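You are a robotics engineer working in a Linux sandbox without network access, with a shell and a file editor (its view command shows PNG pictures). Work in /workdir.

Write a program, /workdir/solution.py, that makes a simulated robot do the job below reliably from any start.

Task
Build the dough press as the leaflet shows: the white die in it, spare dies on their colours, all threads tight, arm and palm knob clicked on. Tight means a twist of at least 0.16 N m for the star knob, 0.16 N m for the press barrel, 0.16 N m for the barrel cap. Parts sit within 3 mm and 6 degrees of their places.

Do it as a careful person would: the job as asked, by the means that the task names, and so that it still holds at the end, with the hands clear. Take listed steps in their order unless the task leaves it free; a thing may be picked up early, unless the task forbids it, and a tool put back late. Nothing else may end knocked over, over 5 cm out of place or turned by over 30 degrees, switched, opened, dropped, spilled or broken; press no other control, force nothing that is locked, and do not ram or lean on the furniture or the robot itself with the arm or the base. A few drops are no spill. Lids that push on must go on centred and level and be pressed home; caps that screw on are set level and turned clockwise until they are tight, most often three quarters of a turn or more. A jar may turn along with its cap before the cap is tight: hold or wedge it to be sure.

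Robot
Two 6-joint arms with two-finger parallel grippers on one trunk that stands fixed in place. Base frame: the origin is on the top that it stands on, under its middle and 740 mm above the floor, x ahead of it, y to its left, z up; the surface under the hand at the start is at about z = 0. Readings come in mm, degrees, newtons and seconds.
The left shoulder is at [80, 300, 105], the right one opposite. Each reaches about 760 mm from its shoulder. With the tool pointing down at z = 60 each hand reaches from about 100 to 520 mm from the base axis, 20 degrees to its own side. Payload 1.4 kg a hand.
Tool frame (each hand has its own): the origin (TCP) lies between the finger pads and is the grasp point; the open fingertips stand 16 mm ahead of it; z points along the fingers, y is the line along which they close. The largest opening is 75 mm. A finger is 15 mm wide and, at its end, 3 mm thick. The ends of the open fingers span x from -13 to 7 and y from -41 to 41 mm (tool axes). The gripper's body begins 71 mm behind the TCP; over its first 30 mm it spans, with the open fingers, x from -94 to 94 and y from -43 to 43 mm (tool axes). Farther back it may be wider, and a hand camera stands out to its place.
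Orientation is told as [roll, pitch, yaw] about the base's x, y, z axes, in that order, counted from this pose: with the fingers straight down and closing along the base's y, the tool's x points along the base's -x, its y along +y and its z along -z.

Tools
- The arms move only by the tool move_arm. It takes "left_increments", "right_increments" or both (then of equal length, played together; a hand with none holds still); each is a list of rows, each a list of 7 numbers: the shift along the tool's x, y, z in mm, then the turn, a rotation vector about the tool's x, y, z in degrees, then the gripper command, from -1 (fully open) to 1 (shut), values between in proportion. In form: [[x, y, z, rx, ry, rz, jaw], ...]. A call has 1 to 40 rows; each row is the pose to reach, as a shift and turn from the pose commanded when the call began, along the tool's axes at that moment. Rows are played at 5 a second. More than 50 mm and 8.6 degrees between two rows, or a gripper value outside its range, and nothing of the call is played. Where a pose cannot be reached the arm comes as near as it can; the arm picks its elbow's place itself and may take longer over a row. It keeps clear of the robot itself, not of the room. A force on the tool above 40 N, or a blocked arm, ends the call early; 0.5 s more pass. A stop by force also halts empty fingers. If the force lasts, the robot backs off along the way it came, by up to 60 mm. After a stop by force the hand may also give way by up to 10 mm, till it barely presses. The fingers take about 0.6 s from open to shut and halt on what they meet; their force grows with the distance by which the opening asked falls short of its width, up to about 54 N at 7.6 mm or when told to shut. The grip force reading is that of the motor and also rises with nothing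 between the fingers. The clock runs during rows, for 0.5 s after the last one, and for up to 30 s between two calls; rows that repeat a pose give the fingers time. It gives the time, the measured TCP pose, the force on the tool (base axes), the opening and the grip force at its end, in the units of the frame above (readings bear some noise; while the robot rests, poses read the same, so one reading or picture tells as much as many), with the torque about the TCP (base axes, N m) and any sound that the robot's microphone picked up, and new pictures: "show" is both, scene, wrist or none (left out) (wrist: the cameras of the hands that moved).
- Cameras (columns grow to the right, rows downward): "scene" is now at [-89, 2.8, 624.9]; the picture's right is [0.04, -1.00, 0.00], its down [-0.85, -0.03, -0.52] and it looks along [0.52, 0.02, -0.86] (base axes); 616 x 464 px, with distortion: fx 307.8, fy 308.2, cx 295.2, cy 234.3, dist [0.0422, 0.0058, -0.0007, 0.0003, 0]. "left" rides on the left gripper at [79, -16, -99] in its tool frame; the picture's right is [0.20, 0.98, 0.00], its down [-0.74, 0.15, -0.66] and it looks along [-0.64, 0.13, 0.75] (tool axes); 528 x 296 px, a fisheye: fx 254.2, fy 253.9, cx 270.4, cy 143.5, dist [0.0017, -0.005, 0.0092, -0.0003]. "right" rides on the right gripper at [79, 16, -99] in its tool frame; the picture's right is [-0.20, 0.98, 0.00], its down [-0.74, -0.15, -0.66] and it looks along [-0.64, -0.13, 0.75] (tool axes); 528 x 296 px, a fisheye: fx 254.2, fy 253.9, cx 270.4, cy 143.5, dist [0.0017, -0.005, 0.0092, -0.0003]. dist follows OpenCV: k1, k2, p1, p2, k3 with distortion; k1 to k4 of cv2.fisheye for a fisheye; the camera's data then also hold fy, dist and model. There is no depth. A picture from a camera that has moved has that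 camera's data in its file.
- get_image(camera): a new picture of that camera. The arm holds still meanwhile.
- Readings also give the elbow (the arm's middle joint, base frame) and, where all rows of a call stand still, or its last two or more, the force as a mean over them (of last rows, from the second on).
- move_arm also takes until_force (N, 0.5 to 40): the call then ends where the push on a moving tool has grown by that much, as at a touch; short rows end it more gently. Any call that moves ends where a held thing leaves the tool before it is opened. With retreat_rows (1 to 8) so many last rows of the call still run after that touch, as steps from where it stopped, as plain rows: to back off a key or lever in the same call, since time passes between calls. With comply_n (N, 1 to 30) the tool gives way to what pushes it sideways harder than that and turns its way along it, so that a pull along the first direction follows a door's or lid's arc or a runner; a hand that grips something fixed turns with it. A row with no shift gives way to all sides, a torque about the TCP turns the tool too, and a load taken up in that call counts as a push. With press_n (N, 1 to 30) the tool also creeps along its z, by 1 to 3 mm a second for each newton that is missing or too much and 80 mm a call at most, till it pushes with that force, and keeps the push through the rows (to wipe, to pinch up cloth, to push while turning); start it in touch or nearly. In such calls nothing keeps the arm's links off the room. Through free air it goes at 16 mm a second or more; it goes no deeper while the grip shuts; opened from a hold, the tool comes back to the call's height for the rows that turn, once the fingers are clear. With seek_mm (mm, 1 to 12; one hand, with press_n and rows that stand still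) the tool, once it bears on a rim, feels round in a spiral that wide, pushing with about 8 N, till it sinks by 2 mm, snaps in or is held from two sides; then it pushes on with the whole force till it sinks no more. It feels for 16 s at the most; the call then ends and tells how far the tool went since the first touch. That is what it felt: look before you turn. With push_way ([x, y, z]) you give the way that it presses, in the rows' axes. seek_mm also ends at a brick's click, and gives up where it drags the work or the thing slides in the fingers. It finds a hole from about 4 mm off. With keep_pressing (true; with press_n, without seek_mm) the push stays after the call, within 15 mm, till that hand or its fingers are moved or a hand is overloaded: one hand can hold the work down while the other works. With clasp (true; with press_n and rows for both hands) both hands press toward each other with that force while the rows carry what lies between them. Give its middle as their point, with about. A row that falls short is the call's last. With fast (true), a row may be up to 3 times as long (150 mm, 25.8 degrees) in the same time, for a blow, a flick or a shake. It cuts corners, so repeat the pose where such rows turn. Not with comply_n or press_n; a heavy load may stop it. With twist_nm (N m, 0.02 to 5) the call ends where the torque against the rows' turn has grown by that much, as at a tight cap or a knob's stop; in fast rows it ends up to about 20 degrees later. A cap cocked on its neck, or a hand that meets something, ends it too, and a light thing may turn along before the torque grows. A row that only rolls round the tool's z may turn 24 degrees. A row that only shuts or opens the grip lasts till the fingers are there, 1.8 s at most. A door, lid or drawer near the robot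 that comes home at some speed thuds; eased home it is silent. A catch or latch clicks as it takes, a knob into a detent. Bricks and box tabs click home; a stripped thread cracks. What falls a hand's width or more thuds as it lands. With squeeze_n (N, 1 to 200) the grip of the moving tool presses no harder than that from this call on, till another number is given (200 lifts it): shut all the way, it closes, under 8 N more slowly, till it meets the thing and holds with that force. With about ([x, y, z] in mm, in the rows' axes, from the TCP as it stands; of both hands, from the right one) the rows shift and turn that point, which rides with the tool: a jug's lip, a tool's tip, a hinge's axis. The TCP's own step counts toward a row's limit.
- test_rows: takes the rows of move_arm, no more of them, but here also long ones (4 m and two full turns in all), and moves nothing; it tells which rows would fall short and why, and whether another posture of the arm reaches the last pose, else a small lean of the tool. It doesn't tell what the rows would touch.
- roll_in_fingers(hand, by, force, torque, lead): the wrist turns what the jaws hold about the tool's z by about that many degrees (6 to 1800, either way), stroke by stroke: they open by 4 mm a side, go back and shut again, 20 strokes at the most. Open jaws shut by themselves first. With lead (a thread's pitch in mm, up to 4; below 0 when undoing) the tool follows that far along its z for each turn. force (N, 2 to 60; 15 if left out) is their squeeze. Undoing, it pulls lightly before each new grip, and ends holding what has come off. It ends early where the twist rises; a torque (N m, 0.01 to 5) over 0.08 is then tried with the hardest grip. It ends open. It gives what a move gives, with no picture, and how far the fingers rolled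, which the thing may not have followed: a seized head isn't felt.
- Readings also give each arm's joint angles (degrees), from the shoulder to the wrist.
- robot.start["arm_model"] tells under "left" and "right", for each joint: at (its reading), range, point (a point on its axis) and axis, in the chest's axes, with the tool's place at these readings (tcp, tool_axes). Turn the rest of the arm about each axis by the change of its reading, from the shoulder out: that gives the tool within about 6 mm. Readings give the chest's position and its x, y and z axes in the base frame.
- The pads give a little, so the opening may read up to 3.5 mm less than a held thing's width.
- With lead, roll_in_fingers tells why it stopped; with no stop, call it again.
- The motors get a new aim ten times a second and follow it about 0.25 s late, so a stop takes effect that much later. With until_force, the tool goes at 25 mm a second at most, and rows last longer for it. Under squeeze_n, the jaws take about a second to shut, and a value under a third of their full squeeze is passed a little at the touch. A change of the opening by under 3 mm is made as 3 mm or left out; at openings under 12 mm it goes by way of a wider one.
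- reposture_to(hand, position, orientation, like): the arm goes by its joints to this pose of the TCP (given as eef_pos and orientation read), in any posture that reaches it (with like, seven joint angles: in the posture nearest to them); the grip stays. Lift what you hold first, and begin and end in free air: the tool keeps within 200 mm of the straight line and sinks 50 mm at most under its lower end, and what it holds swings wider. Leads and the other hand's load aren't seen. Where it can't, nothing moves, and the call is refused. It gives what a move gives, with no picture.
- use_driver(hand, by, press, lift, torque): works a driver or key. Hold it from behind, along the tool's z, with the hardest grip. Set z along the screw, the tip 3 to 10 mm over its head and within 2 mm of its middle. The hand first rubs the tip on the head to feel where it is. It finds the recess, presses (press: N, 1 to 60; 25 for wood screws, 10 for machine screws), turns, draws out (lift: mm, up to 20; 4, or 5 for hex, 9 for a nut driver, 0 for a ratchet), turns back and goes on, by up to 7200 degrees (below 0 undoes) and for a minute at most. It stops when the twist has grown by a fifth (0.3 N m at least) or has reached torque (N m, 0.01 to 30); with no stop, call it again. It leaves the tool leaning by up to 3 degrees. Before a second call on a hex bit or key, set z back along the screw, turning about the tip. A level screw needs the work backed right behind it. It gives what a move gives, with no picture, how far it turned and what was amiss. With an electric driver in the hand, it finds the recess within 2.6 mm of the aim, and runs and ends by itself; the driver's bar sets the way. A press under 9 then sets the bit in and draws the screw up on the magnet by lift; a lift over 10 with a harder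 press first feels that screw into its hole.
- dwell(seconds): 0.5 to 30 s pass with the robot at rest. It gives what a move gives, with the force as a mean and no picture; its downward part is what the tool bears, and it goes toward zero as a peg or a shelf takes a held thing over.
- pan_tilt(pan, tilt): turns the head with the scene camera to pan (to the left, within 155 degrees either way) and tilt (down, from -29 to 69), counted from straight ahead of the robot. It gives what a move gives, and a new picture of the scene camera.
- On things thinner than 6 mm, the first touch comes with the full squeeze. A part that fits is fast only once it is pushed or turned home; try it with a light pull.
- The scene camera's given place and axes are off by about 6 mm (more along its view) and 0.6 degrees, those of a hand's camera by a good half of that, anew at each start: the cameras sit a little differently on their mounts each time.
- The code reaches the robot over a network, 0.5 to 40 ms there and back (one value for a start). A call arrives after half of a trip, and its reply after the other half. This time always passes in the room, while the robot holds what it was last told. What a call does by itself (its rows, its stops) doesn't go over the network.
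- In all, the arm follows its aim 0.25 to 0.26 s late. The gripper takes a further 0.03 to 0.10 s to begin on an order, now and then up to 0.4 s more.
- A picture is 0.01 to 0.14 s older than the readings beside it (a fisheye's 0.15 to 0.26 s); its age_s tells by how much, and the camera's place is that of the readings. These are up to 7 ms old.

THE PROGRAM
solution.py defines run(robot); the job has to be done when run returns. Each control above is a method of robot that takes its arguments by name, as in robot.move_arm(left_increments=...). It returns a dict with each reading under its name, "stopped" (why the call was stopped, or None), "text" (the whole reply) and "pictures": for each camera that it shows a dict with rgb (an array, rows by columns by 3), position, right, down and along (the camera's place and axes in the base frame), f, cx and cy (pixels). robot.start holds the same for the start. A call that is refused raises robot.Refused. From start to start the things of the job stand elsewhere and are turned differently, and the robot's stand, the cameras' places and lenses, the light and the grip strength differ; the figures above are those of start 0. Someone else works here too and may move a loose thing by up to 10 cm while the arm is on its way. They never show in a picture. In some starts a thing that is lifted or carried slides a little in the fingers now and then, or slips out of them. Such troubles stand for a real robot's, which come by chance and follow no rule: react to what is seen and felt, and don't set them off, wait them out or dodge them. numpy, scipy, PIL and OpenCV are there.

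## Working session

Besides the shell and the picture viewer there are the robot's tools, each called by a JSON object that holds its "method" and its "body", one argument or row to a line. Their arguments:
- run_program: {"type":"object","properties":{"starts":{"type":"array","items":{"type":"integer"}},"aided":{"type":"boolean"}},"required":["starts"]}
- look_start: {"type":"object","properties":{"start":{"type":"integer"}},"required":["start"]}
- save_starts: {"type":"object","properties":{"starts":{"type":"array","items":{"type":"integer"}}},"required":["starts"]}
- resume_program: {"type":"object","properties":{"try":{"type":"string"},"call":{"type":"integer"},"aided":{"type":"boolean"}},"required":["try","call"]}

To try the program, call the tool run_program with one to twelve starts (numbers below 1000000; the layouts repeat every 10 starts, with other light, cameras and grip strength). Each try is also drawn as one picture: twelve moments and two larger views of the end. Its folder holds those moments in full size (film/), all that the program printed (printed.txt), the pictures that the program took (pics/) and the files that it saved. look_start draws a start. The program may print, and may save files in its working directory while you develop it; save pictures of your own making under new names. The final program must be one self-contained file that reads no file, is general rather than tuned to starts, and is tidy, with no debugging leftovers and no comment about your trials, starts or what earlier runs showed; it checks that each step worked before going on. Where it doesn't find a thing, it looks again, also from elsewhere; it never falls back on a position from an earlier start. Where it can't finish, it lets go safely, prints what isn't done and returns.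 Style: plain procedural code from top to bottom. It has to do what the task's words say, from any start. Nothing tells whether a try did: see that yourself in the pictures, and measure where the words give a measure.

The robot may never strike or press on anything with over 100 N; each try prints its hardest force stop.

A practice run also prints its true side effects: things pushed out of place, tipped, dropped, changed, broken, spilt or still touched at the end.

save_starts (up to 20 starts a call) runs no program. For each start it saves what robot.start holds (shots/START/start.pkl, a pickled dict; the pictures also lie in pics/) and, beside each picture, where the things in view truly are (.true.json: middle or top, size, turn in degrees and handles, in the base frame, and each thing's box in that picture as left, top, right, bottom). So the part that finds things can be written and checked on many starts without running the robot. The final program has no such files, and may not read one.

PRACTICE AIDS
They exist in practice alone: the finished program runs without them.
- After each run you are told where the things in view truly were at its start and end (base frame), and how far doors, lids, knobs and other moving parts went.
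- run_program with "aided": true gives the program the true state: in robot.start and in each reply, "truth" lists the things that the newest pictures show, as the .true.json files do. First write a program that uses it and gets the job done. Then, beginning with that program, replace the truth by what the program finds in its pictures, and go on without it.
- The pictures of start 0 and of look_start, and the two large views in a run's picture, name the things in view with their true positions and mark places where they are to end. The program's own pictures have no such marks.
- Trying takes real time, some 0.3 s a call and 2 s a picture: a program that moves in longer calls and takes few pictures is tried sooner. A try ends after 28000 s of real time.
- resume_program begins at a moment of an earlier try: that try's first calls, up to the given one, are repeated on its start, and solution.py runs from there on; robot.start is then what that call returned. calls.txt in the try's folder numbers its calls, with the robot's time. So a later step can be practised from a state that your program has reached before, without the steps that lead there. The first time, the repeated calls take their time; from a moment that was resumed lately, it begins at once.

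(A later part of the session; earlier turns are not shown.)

```bash
cd /workdir; cat src/45_look.py src/50_room.py
```

```text
# ---------------------------------------------------------------- looking

def arm_shade(hand, count):
    """The first so many balls that cover an arm, in the base frame."""
    centres, radii = arm_balls(hand, posture(hand), 0)
    return apply(where(hand + ' foot'), centres[:count]), radii[:count]


def take_in(camera, picture):
    if camera in SIDE:
        fade_wobble(camera)
    else:
        JOB['things']['head']['pose'] = given_pose(picture)
    centres, radii = map(np.concatenate, zip(*(arm_shade(hand, LINKS if hand == camera else BULK) for hand in SIDE)))
    return {**prepare(picture), 'camera': camera + ' camera', 'arms': (apply(inv(where(camera + ' camera')), centres), radii)}


def look(camera):
    return take_in(camera, act('get_image', camera=camera)['pictures'][camera])


def match(name, picture, leeway):
    """Fits a thing's shape to a picture near where it is believed to be."""
    T, _, cov = relative(name, picture['camera'])
    return fit(picture, form_of(name), T, 2 * cov + leeway + spread(0.7, 0.5), covers(where(picture['camera']), [name]))


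def spot(name, picture, leeways=(0,), least=0.5):
    """Corrects the belief by a picture, allowing in turn for these movements of the thing.

    Tells whether the thing is seen there; None if it is out of sight.
    """
    for leeway in leeways:
        found = match(name, picture, leeway)
        if not found or found['amount'] < 15:
            return None
        if found['match'] > least and found['strain'] < 20:
            doubt(name, leeway)
            learn_fit(name, picture['camera'], found)
            return True
    return False


def watch(hand, point, subjects, beside=None, near=190, others=None):
    """Brings a hand's camera to where it sees a point between its fingers; best from the side of a camera beside it.

    It leaves room for these postures of the other arm. Tells whether it found such a place.
    """
    turns, slants, rolls, ranges = (a.ravel() for a in np.meshgrid(
        np.arange(0, 360, 12), (25, 40, 55, 70, 84), (-80, -40, 0, 40, 80), near * np.array([1, 1.25, 1.6])))
    mount = JOB['things'][hand + ' camera']['pose']
    poses = (shift(*point) @ turn('z', turns) @ turn('y', -slants) @ DOWN @ turn('z', rolls) @ shift(z=-ranges)
             @ turn('x', 7 * SIDE[hand]) @ turn('y', 28) @ shift(*-mount[:3, 3]))
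    q = joints_for(hand, poses)
    able = slack(hand, q) > 3
    q, eyes, ranges = q[able], poses[able] @ mount, ranges[able]
    sights, gaps = unit(point - eyes[:, :3, 3]), room(hand, q, 75, others=others)
    costs = ranges / 50 + (q[:, 5] / 90) ** 2 + (np.maximum(38 - gaps, 0) / 8) ** 2
    marks = point + ring(24, 0)[::6, :3]
    costs += 12 * shaded(eyes[:, None, :3, 3], marks, *arm_shade(other_hand(hand), None)).mean(1)
    if beside:
        costs += 5 * (sights @ unit(point - where(beside)[:3, 3])) ** 2 + 2 * sights[:, 2] ** 2
    best = [i for i in np.argsort(costs) if gaps[i] > 20][:25]
    if not best:
        return False
    hidden = [1 - unhidden(apply(inv(eye), marks), covers(eye, [*subjects, *SIDE])).mean() for eye in eyes[best]]
    JOB[hand]['opening'] = 75.0
    travel(hand, q[best[np.argmin(costs[best] + 12 * np.array(hidden))]], 3)
    return True


# ---------------------------------------------------------------- room for the arms

LINK_BALLS = {1: [(0, 0, z, 42) for z in (0, 55, 110, 165, 215, 264)],
              2: [(-60, 0, z, 40) for z in (30, 85, 140, 195, 245)] + [(-42, 0, 0, 48)],
              3: [(0, 0, 37, 40), (0, 0, 74, 40), (-38, 0, 40, 34), (-60, 0, 72, 42)]}
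HAND_BALLS = [(-44, 0, -135, 36), (-44, 0, -105, 36), (-78, 0, -100, 20)]
HAND_BALLS += [(x, y, -82, 20) for x in (-78, -44, -10) for y in (-27, 0, 27)]
CAMERA_BALLS = [(79, -16, -101, 21), (45, -12, -116, 13), (15, -6, -130, 13)]
TIP = 17.0
FINGER_BALLS = [(4.7, 1.4, TIP - 2, 2), (-4.3, 1.4, TIP - 2, 2), (4, 2.2, 3, 3), (-11, 2, 3, 3), (3, 3.2, -10, 4.5),
                (-21, 2.5, -10, 4.5), (0, 7, -28, 8), (-17, 7, -28, 8), (-34, 6, -28, 8), (-5, 14, -54, 16), (-30, 14, -54, 16),
                (-55, 11, -50, 14), (-79, 13, -62, 17)]
POLE = [drum(50, 0, 50), drum(36, 0, 105, -12), hull([(x - z * 0.267, y, z) for x, y in corners(24, 24) for z in (0, 700)])]
PLATES = {hand: [prism(corners(36, 100, 60, 300 * s), 0, 6)] for hand, s in SIDE.items()}
BASES = {hand: [drum(42, 0, 105, 60, 300 * s)] for hand, s in SIDE.items()}
TRUNK = {'solids': sum([*BASES.values(), *PLATES.values()], POLE), 'middle': np.zeros(3), 'size': 1000}
LINKS = sum(map(len, LINK_BALLS.values()))
BULK = LINKS + len(HAND_BALLS) + len(CAMERA_BALLS)
FAR = 60.0
PARKED = np.array([0, -35, 95, 15, 90, 0.0])


def other_hand(hand):
    return 'left' if hand == 'right' else 'right'


def arm_balls(hand, q, opening, load=None):
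    """Balls that cover an arm: their centres and radii. Those of the links come first, those of fingers and load last."""
    frames = link_frames(hand, q)
    fingers = np.array(FINGER_BALLS) + (0, opening / 2, 0, 0)
    tool = [HAND_BALLS, np.array(CAMERA_BALLS) * (1, SIDE[hand], 1, 1), fingers, fingers * (1, -1, 1, 1)]
    if load:
        points = edge_points(SHAPES[load[0]], shift(300, 0, 300))
        points = apply(load[1], points[::max(1, len(points) // 40)])
        tool.append(np.c_[points, np.zeros(len(points))])
    groups = {k: np.array(balls, float) for k, balls in {**LINK_BALLS, 6: np.vstack(tool)}.items()}
    return (np.concatenate([apply(frames[k], balls[:, :3]) for k, balls in groups.items()], -2),
            np.concatenate([balls[:, 3] for balls in groups.values()]))


def load_of(hand):
    return next(((name, JOB['things'][name]['pose']) for name in known_things() if JOB['things'][name]['on'] == hand), None)


def room(hand, q, opening, load=None, skip=(), finger_worth=1.0, others=None):
    """The least gap between an arm at these true joint angles and all else; gaps at fingers and load may count for more.

    The other arm counts, with a margin, in the given postures or else in its present one.
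    """
    centres, radii = arm_balls(hand, q, opening, load)
    other = other_hand(hand)
    placed = apply(where(hand + ' foot'), centres)
    gaps = np.minimum(placed[..., 2], distance(POLE + PLATES[hand] + PLATES[other] + BASES[other], centres))
    gaps[..., 2:] = np.minimum(gaps[..., 2:], (JOB['walls'] - placed[..., 2:, :2]).min(-1))
    own = norm(centres[..., LINKS:, None, :] - centres[..., None, :4, :], axis=-1).min(-1) - radii[0]
    gaps[..., LINKS:] = np.minimum(gaps[..., LINKS:], np.minimum(own, distance(BASES[hand], centres[..., LINKS:, :])))
    for name in known_things():
        if name not in skip and JOB['things'][name]['on'] != hand:
            form, T = SHAPES[name], where(name)
            near = norm(placed - apply(T, form['middle'][None]), axis=-1) < form['size'] + radii + FAR
            gaps[near] = np.minimum(gaps[near], distance(form['solids'], apply(inv(T), placed[near])))
    theirs, sizes = arm_balls(other, others or [posture(other)], JOB[other]['opening'])
    margins = np.where(np.arange(len(sizes)) < 4, 22, 32)
    for centre, radius in zip(theirs[:, sizes > 7].reshape(-1, 3), np.tile((sizes + margins)[sizes > 7], len(theirs))):
        if abs(centre[1] - np.clip(centre[1], centres[..., 1].min(), centres[..., 1].max())) < 170:
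            gaps = np.minimum(gaps, norm(centres - centre, axis=-1) - radius)
    gaps = gaps - radii
    gaps[..., BULK:] *= finger_worth
    return np.minimum(gaps[..., 1:].min(-1), FAR)


def joints_for(hand, T):
    """The true joint angles that put the tool at a pose."""
    return inverse(hand, inv(where(hand + ' foot')) @ T @ inv(JOB['things'][hand]['pose']))


def slack(hand, q):
    """How far, in degrees, the motors are from their limits and the wrist from the first axis."""
    motors = q - (posture(hand) - JOB[hand]['motors'])
    pitches = np.radians(np.cumsum(motors[..., 1:4], -1))
    out = SHOULDER + (np.sin(pitches) * (UPPER_ARM, FOREARM, WRIST)).sum(-1) - FOREARM_RISE * np.cos(pitches[..., 1])
    return np.minimum(np.minimum(motors - LOWEST, HIGHEST - motors).min(-1), (out - 105) / 3)


def find_way(hand, goal):
    """A smooth way in joint space that keeps clear of things, bent at random till it does."""
    start, load = posture(hand), load_of(hand)
    opening = JOB['reading'][hand + '_opening'] if load else JOB[hand]['opening']
    along = np.linspace(0, 1, int(np.clip(abs(goal - start).max() / 2.5, 8, 36)))[:, None]
    straight = start + along * (goal - start)
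    bows = np.sin(np.pi * along * (1, 2, 3)) / (1, 2, 3)
    ends = room(hand, straight[[0, -1]], opening, load)
    strayed = np.minimum(along, 1 - along)[:, 0] * len(along) * 4
    wanted = np.minimum(32, np.where(along[:, 0] < 0.5, ends[0], ends[1]) + strayed)
    least = min(0, *slack(hand, straight[[0, -1]]))
    random = np.random.default_rng(len(along) + int(JOB['reading']['time']))
    best = np.zeros((3, 6))
    for k, scatter in enumerate((0, 6, 12, 20, 10, 5, 3, 25, 15, 8, 4)):
        tries = best + scatter * random.normal(size=(70 if k else 1, 3, 6)) * random.uniform(0.2, 1, (70 if k else 1, 1, 1))
        tries[0] = best
        ways = straight + bows @ tries
        gaps = room(hand, ways, opening, load)
        lack = np.maximum(wanted - gaps, 0) + 8 * np.maximum(least - slack(hand, ways), 0)
        costs = (lack ** 2).mean(1) + 0.2 * lack.max(1) ** 2 + 0.25 * norm(np.diff(ways, axis=1), axis=2).sum(1)
        i = costs.argmin()
        best = tries[i]
        fair = (gaps[i] >= np.minimum(wanted - 3, 10)).all() and slack(hand, ways[i]).min() > least - 2
        if lack[i].max() < 4 and k in (0, 4, 5) or fair and k >= 6:
            return ways[i]
    raise RuntimeError('found no clear way for the %s arm' % hand)
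```

```bash
cd /workdir; cat src/55_motion.py src/60_plan.py
```

```text
# ---------------------------------------------------------------- moving the arms
# The joints are springs with friction: a command leads its joint by the friction's share, and by that of a wanted force.

LAG = np.array([0.4, 0.8, 0.95, 0.72, 0.72, 0.62])
STIFFNESS = np.radians([80, 80, 80, 10, 10, 10])
WEIGHTS = {'barrel': 2.3, 'barrel cap': 1.3, 'plunger': 0.8, 'press arm': 1.2, 'drip cup': 0.8}


def act(control, **arguments):
    """Calls a control of the robot and takes in its readings."""
    reply = getattr(JOB['robot'], control)(**arguments)
    if 'left_eef_pos' in reply:
        JOB['reading'] = reply
        for hand in SIDE:
            JOB[hand]['motors'] = inverse(hand, read_pose(hand))
    return reply


def anchor(hand):
    """Commands the pose that the tool has, so that the commanded pose is known again."""
    arm, reading = JOB[hand], JOB['reading']
    arm['command'] = arm['motors']
    act('reposture_to', hand=hand, position=reading[hand + '_eef_pos'], orientation=reading[hand + '_orientation'])
    arm['adrift'] = False


def play(hand, commands, **options):
    """Plays joint commands as rows; raises if they were cut short or the hand lost its load."""
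    arm = JOB[hand]
    for k in range(0, len(commands), 40):
        poses = forward(hand, [arm['command'], *commands[k:k + 40]])
        steps = untwist(inv(poses[:-1]) @ poses[1:])
        fast = bool(norm(steps[:, :3], axis=1).max() > 48 or norm(steps[:, 3:], axis=1).max() > 8)
        rows = np.c_[untwist(inv(poses[0]) @ poses[1:]), np.full(len(steps), 1 - arm['opening'] / 37.5)]
        reply = act('move_arm', **{hand + '_increments': rows.tolist()}, fast=fast, **options)
        arm['command'] = commands[k:k + 40][-1]
        halted = reply['stopped'] or 'out of reach' in reply['text'] and 'a pose was out of reach'
        if halted:
            arm['command'], arm['push'], arm['adrift'] = arm['motors'], np.zeros(6), True
        load = load_of(hand)
        if load and reply[hand + '_opening'] < arm['held width'] - 5:
            believe(load[0], where(load[0]), spread(30, 30))
            raise RuntimeError('the %s slipped out of the fingers' % load[0])
        if halted and 'torque grew' in halted:
            break
        if halted:
            raise RuntimeError('the %s arm stopped: %s' % (hand, halted))
    return reply


def lead_for(hand, q, force):
    """The lead by which the joints bear the load's weight and push the load, or else the fingertips, with a force."""
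    load = load_of(hand)
    at = apply(forward(hand, q) @ load[1], SHAPES[load[0]]['middle'][None])[0] if load else forward(hand, q)[:3, 3]
    force = np.add(force, (0, 0, WEIGHTS.get(load[0], 0.2) if load else 0))
    return joint_twists(hand, q)[0].T @ np.r_[force, np.radians(np.cross(at, force))] * 0.0573 / STIFFNESS


def steer(hand, way, rest=2, force=(0, 0, 0), **options):
    """Follows true joint angles, one for each row, with a lead against friction and for a force."""
    arm = JOB[hand]
    if arm['adrift']:
        anchor(hand)
    bend, before = posture(hand) - arm['motors'], arm['motors']
    lead = arm['sag'] + np.clip(arm['command'] - before - arm['push'] - arm['sag'], -2 * LAG, 2 * LAG)
    here, heading, commands = before, np.zeros(6), []
    for q in np.array(way) - bend:
        moving = abs(q - here) > 0.05
        heading = np.where(moving, np.sign(q - here), heading)
        lead = np.where(moving & (heading * (lead - arm['sag']) < 0.6 * LAG), arm['sag'] + 0.9 * heading * LAG, lead)
        here = np.where(moving, q, here)
        commands.append(here + lead)
    push = lead_for(hand, way[-1], force)
    commands = commands + np.linspace(arm['push'], push, len(commands) + 1)[1:]
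    arm['push'] = push
    reply = play(hand, [*commands] + [commands[-1]] * rest, **options)
    if rest > 1 and not np.any(force):
        surprise = np.clip(arm['command'] - arm['motors'] - push - heading * LAG - arm['sag'], -0.7, 0.7)
        arm['sag'] = np.clip(arm['sag'] + 0.45 * surprise * (heading * (arm['motors'] - before) > 0.5), -1.2, 1.2)
    return reply


def paced(hand, way, mm):
    """Cuts a way into rows of at most so many mm, easing in and out."""
    poses = forward(hand, way)
    steps = untwist(inv(poses[:-1]) @ poses[1:])
    lengths = np.max([norm(steps[:, :3], axis=1), 3 * norm(steps[:, 3:], axis=1), 4 * abs(np.diff(way, axis=0)[:, :5]).max(1)], 0)
    marks = np.r_[0, np.cumsum(lengths + 1e-6)]
    count = int(marks[-1] / mm + 0.6) + 1 + (marks[-1] > mm)
    ramp = np.arange(1, count + 1)
    pace = np.minimum(1, np.minimum(ramp / 2, ramp[::-1] / 2.5))
    return np.stack([np.interp(np.cumsum(pace) / pace.sum() * marks[-1], marks, joint) for joint in np.transpose(way)], 1)


def travel(hand, goal, rest=2):
    steer(hand, paced(hand, find_way(hand, goal), 46 if load_of(hand) else 56), rest)


def glide(hand, T, mm=12, **options):
    """Moves the tool to a pose in a straight line."""
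    start = where(hand)
    way = joints_for(hand, start @ twist(np.linspace(0, 1, 12)[:, None] * untwist(inv(start) @ T)))
    if slack(hand, way[-1]) < -6:
        raise RuntimeError('a pose is beyond the %s arm' % hand)
    return steer(hand, paced(hand, way, mm), **options)


def settle(hand, T, across, upright):
    """Corrects the tool's place, twice at most, till it is within these tolerances."""
    for _ in range(2):
        if norm((where(hand) - T)[:3, 3] / (across, across, upright)) < 1:
            break
        glide(hand, T, rest=1)


def relax(hand):
    """Lets the arm stop pushing."""
    arm = JOB[hand]
    rows = 1 + int(abs(arm['push']).sum() / 7)
    arm['push'] = lead_for(hand, posture(hand), 0)
    play(hand, np.linspace(arm['command'], arm['motors'] + arm['sag'] + arm['push'], rows + 1)[1:])


def set_jaws(hand, opening, squeeze=200):
    if JOB[hand]['adrift']:
        anchor(hand)
    JOB[hand]['opening'] = float(opening)
    return play(hand, [JOB[hand]['command']], squeeze_n=squeeze)[hand + '_opening']


def park(hand):
    if abs(posture(hand) - PARKED).max() > 8:
        travel(hand, PARKED, 0)


# ---------------------------------------------------------------- choosing grips
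# A grip is the tool's pose in the part's frame. Round parts may be taken from any side and set down in any turn.

def grips(heights, depth, tilts, width, headings=(0,), x=0.0, seating=0.0):
    """Grips whose pads meet the part at these heights, so far ahead of the TCP, with the tool tilted about its closing line."""
    return [{'pose': shift(x, 0, height) @ turn('z', heading) @ turn('y', -tilt) @ DOWN @ shift(z=-depth), 'depth': depth,
             'width': width, 'cost': (tilt / 25) ** 2, 'seating': seating}
            for height, tilt, heading in itertools.product(heights, tilts, headings)]


BARRED = 1000.0
ARM_RING = 90.0
MILD = (-40, -30, -20, -10, 0, 10, 20, 30, 40)
STEEP = MILD + (-75, -62, -50, 50, 62, 75)
GRIPS = {**dict.fromkeys([*POCKETS, 'white die'], grips([9], 12.5, MILD, 46) + grips([10], 11.5, MILD, 46, seating=2)),
         'cleaning pin': grips([48], 5, STEEP, 13), 'drip cup': grips([22], 5, STEEP, 52),
         'press arm': grips([8], 11.5, MILD, 31.6, (0, 180))
         + grips([8], 11.5, MILD[::2], 66, np.add.outer((0, 180), (-50, -25, 0, 25, 50)).ravel(), ARM_RING, BARRED),
         'star knob': grips([14], 9.5, STEEP, 36), 'barrel': grips([45, 60], 2, STEEP + (88,), 53),
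         'plunger': grips([88], 4, STEEP, 9.8) + grips([68], 4, (-10, -5, 0, 5, 10), 9.8, seating=BARRED),
         'barrel cap': grips([10, 12], 10, STEEP, 60), 'palm knob': grips([23.5], 8, STEEP, 40)}

# Each part: what it goes on, its place there, the rims on its way (their height above that place, and how far the part
# must sink past them to count as in), and how it is made fast.
STEPS = {**{name: ('stand', shift(x, POCKET_ROW, POCKET_FLOOR), [(4, 1.3)], 'laid') for name, x in POCKETS.items()},
         'cleaning pin': ('stand', shift(*PIN_BLOCK, 17.5), [(20.5, 2.5)], 'laid'),
         'drip cup': ('stand', shift(*PRESS_AXIS, POCKET_FLOOR), [(4, 1.8)], 'laid'),
         'press arm': ('stand', shift(*POST, 95), [(25, 2.5), (10.3, 2.5)], 'clicked'),
         'star knob': ('stand', shift(*POST, 107), [(13, 2)], 'screwed'),
         'white die': ('press arm', shift(ARM_RING, 0, 14.8), [(4.9, 1.5)], 'laid'),
         'barrel': ('press arm', shift(ARM_RING, 0, 12.4), [(14.4, 2.5), (7.3, 0.8)], 'screwed'),
         'plunger': ('barrel', shift(z=14.4), [(70.6, 2.5)], 'laid'),
         'barrel cap': ('barrel', shift(z=73), [(45, 2.5), (12, 2)], 'screwed'),
         'palm knob': ('plunger', shift(z=101), [(14, 2)], 'clicked')}


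def column(name, key):
    return np.array([grip[key] for grip in GRIPS[name]])


def turns_of(name, step):
    """The turns about its axis that make no difference to a part."""
    return np.zeros(1) if name == 'press arm' else np.arange(0, 360.0, step)


def hover(name):
    """The height over its seat at which a part is clear of all rims; the cap's hole lies deep in its skirt."""
    return STEPS[name][2][0][0] + (26 if name == 'barrel cap' else 14)


def wide(name):
    return min(75, column(name, 'width').max() + (45 if name == 'plunger' else 20))


def backed_off(name, grip):
    """The grip drawn back along the fingers till their tips are clear of the part; the plunger's rod may stay between them."""
    points = apply(inv(grip), SHAPES[name]['edges'][::5, :3])
    ahead = np.where(abs(points[..., 0] + 10) < 45, points[..., 2], np.inf).min(-1)
    return grip @ shift(z=np.maximum(ahead - TIP - 16, -40 if name == 'plunger' else -np.inf))


def whim(shape):
    """Random costs that grow with each failed try, so that the next one is made differently."""
    return np.random.default_rng(JOB['tries']).uniform(0, 3 * JOB['tries'], shape)


def strain_of(hand, poses, opening, *skip):
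    """What it costs to pass through tool poses, the first of them at the work; rows are choices.

    A hand that holds its part already may go a little nearer to the limits.
    """
    q = joints_for(hand, poses)
    spare, leeway = slack(hand, q).min(-1), 4 if load_of(hand) else 2
    costs = np.full(spare.shape, BARRED)
    able = spare > -leeway
    if able.any():
        q, spare = q[able], spare[able]
        gap = room(hand, q, opening, skip=skip, finger_worth=5, others=[PARKED]).min(-1)
        costs[able] = (BARRED * (gap < 4 - 3 * leeway) + (np.maximum(22 - gap, 0) / 7) ** 2
                       + (np.maximum(10 - spare, 0) / 5) ** 2 + 6 * np.maximum(-spare, 0)
                       + (q[:, 0, 5] / 90) ** 2 + ((q[:, 0, 4] - 90) / 45) ** 2 + (np.maximum(60 - q[:, 0, 2], 0) / 25) ** 2)
    return costs


def handling_costs(hand, name, pose, grip, rise, sunk=0.0):
    """The cost of taking or leaving a part at these poses with these grips."""
    at = shift(z=sunk) @ pose @ grip
    away = shift(z=sunk) @ pose @ backed_off(name, grip)
    return strain_of(hand, np.stack([at, (at + away) / 2, away, shift(z=rise) @ at], -3), wide(name), name)


def cloth_risk(name, tool):
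    """By how much the napkin is too near to the fingertips or to what lies between them."""
    tips = np.array([(x, y * wide(name) / 2, TIP) for x in (-6, 6) for y in (-1, -0.7, 0, 0.7, 1)])
    return np.maximum(16 - napkin_gap(apply(tool, tips)).min(-1), 0)


def taking_costs(hand, name, pose):
    """For each grip and each side of the part."""
    grip = turn('z', turns_of(name, 15)) @ column(name, 'pose')[:, None]
    return handling_costs(hand, name, pose, grip, 30) + column(name, 'cost')[:, None] + cloth_risk(name, pose @ grip) / 2


def seat_of(name):
    parent, seat = STEPS[name][:2]
    return where(parent) @ seat


def seating_costs(hand, name, grip):
    """For each of these grips and each turn of the part on its seat; a thread needs room to be turned clockwise."""
    fastening = STEPS[name][3]
    seats = seat_of(name) @ turn('z', turns_of(name, 10))
    costs = handling_costs(hand, name, seats, grip[:, None], hover(name), 2.5 if fastening == 'laid' else 0.5)
    if fastening == 'screwed':
        turning = strain_of(hand, (seats @ grip[:, None])[:, :, None], wide(name), name)
        stroke = np.cumprod([np.roll(turning, k, 1) < 12 for k in range(1, 10)], 0).sum(0)
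        costs = costs + 0.5 * (9 - stroke) + BARRED * (stroke < 4)
    return costs


def free_places(name, lying=False):
    """Level places where a part can stand or lie for a while, the roomiest first."""
    x, y = np.mgrid[40:570:6.0, -350:510:6.0]
    height, edge = support(x, y)
    points = np.stack([x, y, height + 6], -1)
    gaps = np.min([clearance(points, name), distance(TRUNK['solids'], points) - 30, napkin_gap(points) - 20,
                   norm(points - middle_of('holder'), axis=-1) - 22, np.where(edge < 7, 0, FAR)], 0)
    middles = np.mgrid[15:len(x) - 15:2, 15:len(x.T) - 15:2].reshape(2, -1)
    places, rests = [], resting_poses(name)[::2]
    for rest in rests[(lean(rests) > 45) == lying]:
        footprint = apply(rest, edge_points(SHAPES[name], shift(100, 0, -3000) @ rest))[:, :2]
        least = gaps[tuple(middles[:, :, None] + np.unique(np.round(footprint / 6).astype(int), axis=0).T[:, None])].min(1)
        merit = np.where(least > 16, least - 0.05 * abs(y[tuple(middles)] - where('stand')[1, 3] + 100), -BARRED)
        for _ in range(4 if lying else 14):
            if merit.max() > -BARRED:
                i, j = middles[:, merit.argmax()]
                merit[norm(middles.T - (i, j), axis=1) < 9] = -BARRED
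                places.append(shift(x[i, j], y[i, j], height[i, j]) @ rest)
    return places


def plan(name):
    """The hand and grip with which to take a part, and the place to set it down if it has to be taken anew (else None)."""
    pose, sides = where(name), turns_of(name, 15)
    taking = {hand: taking_costs(hand, name, pose) + whim((len(GRIPS[name]), 1)) + whim(len(sides)) for hand in SIDE}
    seating = {hand: seating_costs(hand, name, column(name, 'pose')).min(1) + column(name, 'cost') + column(name, 'seating')
               for hand in SIDE}
    choices = [(taking[hand].min(1) + seating[hand], hand, None) for hand in SIDE]
    for lying, fair in ((False, 10), (True, BARRED)):
        for place in free_places(name, lying) if min(costs.min() for costs, _, _ in choices) > fair else []:
            there = {hand: taking_costs(hand, name, place).min(1) for hand in SIDE}
            onward = min((there[hand] + seating[hand]).min() for hand in SIDE)
            detour = 8 + 0.005 * norm((place - pose)[:2, 3])
            choices += [(taking[hand].min(1) + there[hand] + onward + detour, hand, place) for hand in SIDE]
    costs, hand, place = min(choices, key=lambda choice: choice[0].min())
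    if costs.min() >= BARRED:
        raise RuntimeError('found no grip for the %s' % name)
    grip = GRIPS[name][costs.argmin()]
    return hand, {**grip, 'pose': turn('z', sides[taking[hand][costs.argmin()].argmin()]) @ grip['pose']}, place
```

```bash
cd /workdir; cat src/65_seek.py src/70_handle.py
```

```text
# ---------------------------------------------------------------- keeping track of the table

def find_anew(names, picture):
    """Looks for things afresh; those that the picture does not show are taken to be where they were."""
    before = {name: (thing['pose'], JOB['cov'][thing['rows'], thing['rows']].copy(), thing['on'])
              for name, thing in JOB['things'].items() if name in names}
    for name in names:
        lose(name)
    scan(picture, names)
    for name in names:
        if lost(name):
            believe(name, *before[name])
        elif name in JOB['done']:
            JOB['done'].remove(name)


def review(picture):
    """Follows the loose things that are no longer where they were."""
    if spot('stand', picture, (0, NUDGED)) is False:
        find_anew(['stand'], picture)
    loose = [name for name in (*FIXTURES[1:], *STEPS) if not lost(name) and (JOB['things'][name]['on'] is None or name in POCKETS)]
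    fits = {name: match(name, picture, spread(1.5, 1.5)) for name in loose if JOB['things'][name]['on'] not in SIDE}
    find_anew([name for name, seen in fits.items() if seen and seen['amount'] > 25 and seen['match'] < 0.55], picture)


def turn_head(pan, tilt):
    return take_in('scene', act('pan_tilt', pan=float(pan), tilt=float(tilt))['pictures']['scene'])


def look_over(picture):
    """Finds all that is lost in a picture of the head camera."""
    review(picture)
    scan(picture, ['stand'])
    if not lost('stand'):
        scan(picture, FIXTURES)
        scan(picture, STEPS)


def survey():
    """Raises the arms and looks over the whole table; the head ends facing the stand."""
    for hand in SIDE:
        park(hand)
    picture = turn_head(25, 58)
    look_over(picture)
    chart(picture)
    if any(map(lost, SHAPES)):
        look_over(turn_head(-22, 60))
    if lost('stand'):
        raise RuntimeError('the stand is not to be seen')
    look_over(turn_head(angle(*(middle_of('stand') - where('head')[:3, 3])[1::-1]) - 8, 57))


def calibrate(hand):
    """Learns an arm's errors by looking at the stand from two places."""
    park(other_hand(hand))
    for along, near in ((-100, 260), (70, 200)):
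        point = apply(where('stand'), np.array([[along * SIDE[hand], 0, PLATE_TOP]]))[0]
        watch(hand, point, ['stand'], hand + ' camera' if near < 250 else None, near)
        picture = look(hand)
        if not spot('stand', picture):
            forget_bends(hand, 1)
            raise RuntimeError('the %s hand does not see the stand where it was' % hand)
        spot(hand + ' board', picture, least=0.6)


def fold_napkin(near):
    """Pinches the napkin's edge next to a place and lays it back towards the napkin's middle."""
    cloth = JOB['napkin']
    edge = cloth[norm(cloth - near, axis=1).argmin()]
    way = np.r_[unit(cloth.mean(0) - edge), 0]
    inward, headings, tilts = (a.ravel() for a in np.meshgrid((35, 45, 55), np.arange(0, 360, 15), np.arange(0, 61, 10)))
    pinch = shift(*(np.r_[edge, 2] + inward[:, None] * way).T) @ turn('z', headings) @ turn('y', -tilts) @ DOWN @ shift(z=-TIP)
    stops = shift(*(np.outer((0, 0, 60, 60, 60), way) + np.outer((0, 60, 55, 30, 95), (0, 0, 1))).T) @ pinch[:, None]
    hand = 'left' if edge[1] > 0 else 'right'
    costs = strain_of(hand, stops, 44) + (tilts / 30) ** 2 + ((inward - 40) / 12) ** 2 + whim(len(tilts))
    if costs.min() >= BARRED:
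        raise RuntimeError('found no way to lay back the napkin')
    pinch, above, carried, laid, clear = stops[costs.argmin()]
    park(other_hand(hand))
    JOB[hand]['opening'] = 44.0
    travel(hand, joints_for(hand, above))
    glide(hand, pinch, 8, force=(0, 0, -1))
    if set_jaws(hand, 0, 20) < 20:
        glide(hand, above, rest=0)
        glide(hand, carried, rest=0)
        glide(hand, laid)
        above = clear
    set_jaws(hand, 55)
    glide(hand, above, rest=0)
    survey()


def seek(name):
    """Finds a lost part: with the head camera, then with the hands' cameras, and at last under the napkin."""
    if lost(name):
        survey()
    for aside in ((170, -110), (170, 110), (-90, 140), (-90, -140)):
        point = np.r_[np.clip(expected(name) + aside, TABLE[0] + 100, JOB['walls'] - 130), 10]
        hand = 'left' if point[1] > 0 else 'right'
        if lost(name):
            park(other_hand(hand))
            watch(hand, point, [], near=270)
            picture = look(hand)
            spot('stand', picture, (0, NUDGED))
            scan(picture, [name])
    if lost(name) and JOB['not at'].pop(name, None) and JOB['tries'] % 2:
        survey()
    for _ in range(3):
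        if lost(name) and napkin_gap(expected(name)) < 280:
            fold_napkin(expected(name))
    if lost(name):
        raise RuntimeError('the %s is not to be found' % name)


# ---------------------------------------------------------------- taking and leaving parts

def hand_over(name, to, cov):
    """From now on the thing goes with another."""
    T, _, known = relative(name, to)
    believe(name, T, known + cov, to)


def aim(name, pose):
    """The tool pose that brings a held part to a pose."""
    return pose @ inv(JOB['things'][name]['pose'])


def grasp(name, hand, grip):
    """Closes a hand on a part; tells whether the part was where it was thought to be."""
    park(other_hand(hand))
    JOB[hand]['opening'] = 75.0
    doubt(name, spread(1.5, 1))
    ready = backed_off(name, grip['pose'])
    for _ in range(3):
        travel(hand, joints_for(hand, where(name) @ ready), 3)
        picture = look(hand)
        if not spot(name, picture):
            JOB['not at'].setdefault(name, []).append(middle_of(name)[:2])
            lose(name)
            scan(picture, [name])
            return False
        if norm((where(name) @ ready - where(hand))[:3, 3]) < 9:
            break
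    JOB[hand]['opening'] = wide(name)
    glide(hand, where(name) @ ready @ shift(z=12), rest=1)
    for short in (4.5, 0):
        glide(hand, where(name) @ grip['pose'] @ shift(z=-short))
    settle(hand, where(name) @ grip['pose'], 1.8, 1.4)
    width = set_jaws(hand, 0)
    if not -5 < width - grip['width'] < 3:
        doubt(name, SLID)
        raise RuntimeError('missed the %s' % name)
    JOB[hand].update({'held width': width, 'grip': grip['pose']})
    off = untwist(relative(name, hand)[0] @ grip['pose']) * (1, 0, 1, 0, 1, 0)
    carry = adjoint(grip['pose'] @ shift(z=grip['depth']))
    believe(name, twist(off) @ inv(grip['pose']), carry @ spread((1.5, 0.3, 1.5), (0.6, 2.5, 1.5)) @ carry.T, hand)
    return True


def let_go(name, hand, on, cov):
    grip = inv(JOB['things'][name]['pose'])
    hand_over(name, on, cov)
    set_jaws(hand, wide(name))
    glide(hand, where(name) @ backed_off(name, grip), rest=3)


def study(name, cameras):
    """Looks at a part and at what it is to go on; tells whether the part is seen."""
    doubt(name, spread(0.3, 0.3))
    press_seen, part_seen = [], []
    for camera in cameras:
        picture = look(camera)
        press_seen.append(spot('stand', picture, (0, NUDGED)))
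        for other in ('press arm', 'barrel', 'plunger'):
            if other in JOB['done']:
                press_seen.append(spot(other, picture))
        part_seen.append(spot(name, picture, (0, SLID)))
    if False in press_seen and True not in press_seen:
        raise RuntimeError('the stand is not where it was')
    return any(part_seen)


def offset(name):
    """A part's place over its seat."""
    return (inv(seat_of(name)) @ where(name))[:3, 3]


def set_down(name, hand, place):
    grip = inv(JOB['things'][name]['pose'])
    places = place @ turn('z', turns_of(name, 10))
    place = places[handling_costs(hand, name, places, grip, 30).argmin()]
    travel(hand, joints_for(hand, aim(name, shift(z=25) @ place)), 3)
    spot(name, look(hand))
    glide(hand, aim(name, shift(z=5) @ place), rest=0)
    glide(hand, aim(name, shift(z=-2.5) @ place), 3)
    landed = shift(*(where(name) - place)[:2, 3]) @ place
    let_go(name, hand, None, spread(1, 1))
    believe(name, landed, resting_doubt(name, landed))


def over_seat(name, heading, height, aside=(0, 0, 0)):
    return aim(name, shift(*aside) @ seat_of(name) @ turn('z', heading) @ shift(z=height))


RASTER = [(0, 0)] + [(out, across * (-1) ** k) for k, (out, across) in enumerate(
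    [(0, 1.5), (0, 1.5), (0.7, 1.5), (0.7, 2), (-0.7, 2), (-0.7, 2), (-1.4, 2), (-1.4, 2.5), (0, 2.5), (1.4, 2.5), (1.4, 2.5),
     (2.1, 2.5), (2.1, 3), (0.7, 3), (-0.7, 3), (-2.1, 3), (-2.1, 3), (-2.8, 3), (0, 3), (2.8, 3)])]


def feel_in(name, hand, heading, rim, sink):
    """Lowers the part past a rim; if it bears on it, slides it lightly to and fro till it sinks.

    A die needs only to be centred: the fingertips may bear on the rim, and it drops in when it is let go.
    """
    if offset(name)[2] > rim + 4:
        glide(hand, over_seat(name, heading, rim + 3), 8, rest=3)
        study(name, SIDE)
    settle(hand, over_seat(name, heading, rim + 2), 0.6, 1.5)
    glide(hand, over_seat(name, heading, rim - 4.5), 2, rest=3, force=(0, 0, -0.3))
    outward = unit((seat_of(name) - shift(60, 300 * SIDE[hand]))[:3, 3] * (1, 1, 0))
    drag = 0.8
    for k, (out, across) in enumerate(RASTER):
        study(name, SIDE if k % 4 == 0 else [other_hand(hand)])
        if offset(name)[2] < rim - sink or SHAPES[name] is DIE and k > 2 and norm(offset(name)[:2]) < 1:
            return
        aside = out * outward + across * np.cross([0, 0, 1], outward)
        way = unit((seat_of(name)[:3, 3] + aside - where(name)[:3, 3]) * (1, 1, 0))
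        glide(hand, over_seat(name, heading, offset(name)[2] - 2, aside), 2, rest=3, force=drag * way - (0, 0, 1))
        drag = np.clip(drag + 0.15 * (seat_of(name)[:3, 3] + aside - where(name)[:3, 3]) @ way, 0, 3)
    raise RuntimeError('the %s does not go in' % name)


def press(hand, force, rest=2):
    return glide(hand, shift(z=-0.5 * np.sign(force)) @ where(hand), rest=rest, force=(0, 0, -force))


def holder_of(name):
    return JOB['things'][name]['on'] if JOB['things'][name]['on'] in SIDE else None


def bring(name):
    """Takes a part, by way of the table if need be, into a hand that can seat it."""
    folds = 0
    for _ in range(8):
        if holder_of(name):
            return holder_of(name)
        seek(name)
        hand, grip, place = plan(name)
        if folds < 2 and cloth_risk(name, where(name) @ grip['pose']) > 0:
            folds += 1
            fold_napkin(middle_of(name)[:2])
            continue
        if name == 'barrel' and lean(where(name)) > 45:
            park(other_hand(hand))
            watch(hand, middle_of(name), [name], near=220)
            find_anew([name], look(hand))
            hand, grip, place = plan(name)
        if grasp(name, hand, grip):
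            glide(hand, shift(z=30) @ where(hand), rest=0)
            if place is not None:
                set_down(name, hand, place)
    raise RuntimeError('could not get a good grip on the %s' % name)


def observe(name, hand, height):
    """Has the other hand watch a part's seat; tells whether the part is seen."""
    lowered = shift(z=-offset(name)[2]) @ where(hand)
    postures = list(joints_for(hand, np.array([where(hand), lowered, lowered @ shift(z=-40)])))
    placed = watch(other_hand(hand), seat_of(name)[:3, 3] + (0, 0, height), [name, STEPS[name][0]], hand + ' camera', others=postures)
    return study(name, [hand, other_hand(hand) if placed else 'scene'])


def line_up(name, hand):
    """Brings the held part over its seat; returns the turn in which it is to go on."""
    costs = seating_costs(hand, name, inv(JOB['things'][name]['pose'])[None])[0]
    if costs.min() >= BARRED:
        put_aside(hand)
        raise RuntimeError('the %s cannot be seated with this grip' % name)
    heading = turns_of(name, 10)[np.argmin(costs + whim(len(costs)))]
    travel(hand, joints_for(hand, over_seat(name, heading, hover(name))), 3)
    observe(name, hand, np.mean(STEPS[name][2], 0)[0])
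    return heading


def put_aside(hand):
    """Sets down what a hand holds, at a free place."""
    name, held = load_of(hand)
    places = free_places(name) + free_places(name, True)
    costs = [handling_costs(hand, name, place @ turn('z', turns_of(name, 10)), inv(held), 30).min() + lean(place) / 3
             for place in places]
    if not places or min(costs) >= BARRED:
        raise RuntimeError('found no place for the %s' % name)
    set_down(name, hand, places[np.argmin(costs)])


def lay_in(name, hand, heading):
    glide(hand, over_seat(name, heading, -1.5), 8)
    let_go(name, hand, STEPS[name][0], spread(1.5, 1.5))


def click_on(name, hand, heading):
    glide(hand, over_seat(name, heading, max(0, offset(name)[2] - 5)), 3, rest=0)
    for force in (5, 10, 16, 22, 28, 34):
        if 'heard' in press(hand, force)['text']:
            break
    relax(hand)
    let_go(name, hand, STEPS[name][0], spread(1.5, 1.5))
    doubt('stand', NUDGED / 4)


PITCHES = {'star knob': 1.25, 'barrel': 2.0, 'barrel cap': 2.0}
FIRM = 0.5


def swing(name, hand, grip, headings, heights, pace=56, **options):
    """Turns the tool about the seat's axis, from one heading and height to another."""
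    poses = seat_of(name) @ turn('z', np.linspace(*headings, 30)) @ shift(z=np.linspace(*heights, 30)) @ grip
    return steer(hand, paced(hand, joints_for(hand, poses), pace), **options)


def stroke_ends(name, hand, grip, heading):
    """The headings between which the hand can turn the part."""
    ends = []
    for way in (1, -1):
        headings = heading + way * np.arange(0, 220, 5.0)
        poses = seat_of(name) @ turn('z', headings) @ shift(z=[[0], [8]]) @ grip
        costs = strain_of(hand, poses[..., None, :, :], wide(name), name).max(0)
        ends.append(headings[max(0, np.cumprod(costs < 15).sum() - 1)])
    return ends


def screw_on(name, hand, heading):
    """Turns the part in strokes till the twist rises, and then makes sure that it is tight."""
    parent, seat = STEPS[name][:2]
    press(hand, 2)
    press(hand, 4, 3)
    study(name, SIDE)
    park(other_hand(hand))
    grip, height = inv(JOB['things'][name]['pose']), offset(name)[2]
    believe(name, seat @ shift(z=height), spread((0.4, 0.4, 2), 0.7), parent)
    first, last = stroke_ends(name, hand, JOB[hand]['grip'], heading)
    start, torque, to_go = heading, 0, 1.5 * 360 * max(height, 4) / PITCHES[name]
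    for stroke in itertools.count():
        if set_jaws(hand, 0, 22) < JOB[hand]['held width'] - 6:
            raise RuntimeError('missed the %s' % name)
        lower = max(0, height - PITCHES[name] * (start - last) / 360)
        reply = swing(name, hand, grip, (start, last), (height, lower), 22, rest=1, force=(0, 0, -(stroke < 2)), twist_nm=0.3)
        held = inv(seat_of(name)) @ where(hand) @ inv(grip)
        end = last + (angle(held[1, 0], held[0, 0]) - last + 90) % 360 - 90
        height, to_go = np.interp(end, (last, start), (lower, height)), to_go - max(start - end, 40)
        if reply['stopped'] or reply[hand + '_wrist_torque'][2] > 0.25:
            set_jaws(hand, 0)
            for _ in range(6):
                reply = swing(name, hand, grip, (end, end - 1.5), (height, height))
                end, torque = end - 1.5, reply[hand + '_wrist_torque'][2]
                if torque > FIRM:
                    break
            relax(hand)
        set_jaws(hand, wide(name))
        if torque > FIRM or to_go < 0:
            break
        start, grip = first, JOB[hand]['grip']
        swing(name, hand, grip, (end, start), (height, height))
        settle(hand, seat_of(name) @ turn('z', start) @ shift(z=height) @ grip, 2, 1.5)
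        relax(hand)
    swing(name, hand, grip, (end, heading), (height, height), rest=0)
    glide(hand, seat_of(name) @ turn('z', heading) @ shift(z=height) @ backed_off(name, grip), rest=3)
    JOB['things'][name]['pose'] = seat @ shift(z=height)
    doubt('stand', NUDGED / 4)
    if torque < FIRM:
        raise RuntimeError('the %s does not get tight' % name)
    observe(name, hand, SHAPES[name]['middle'][2] / 2)


FASTEN = {'laid': lay_in, 'clicked': click_on, 'screwed': screw_on}
```

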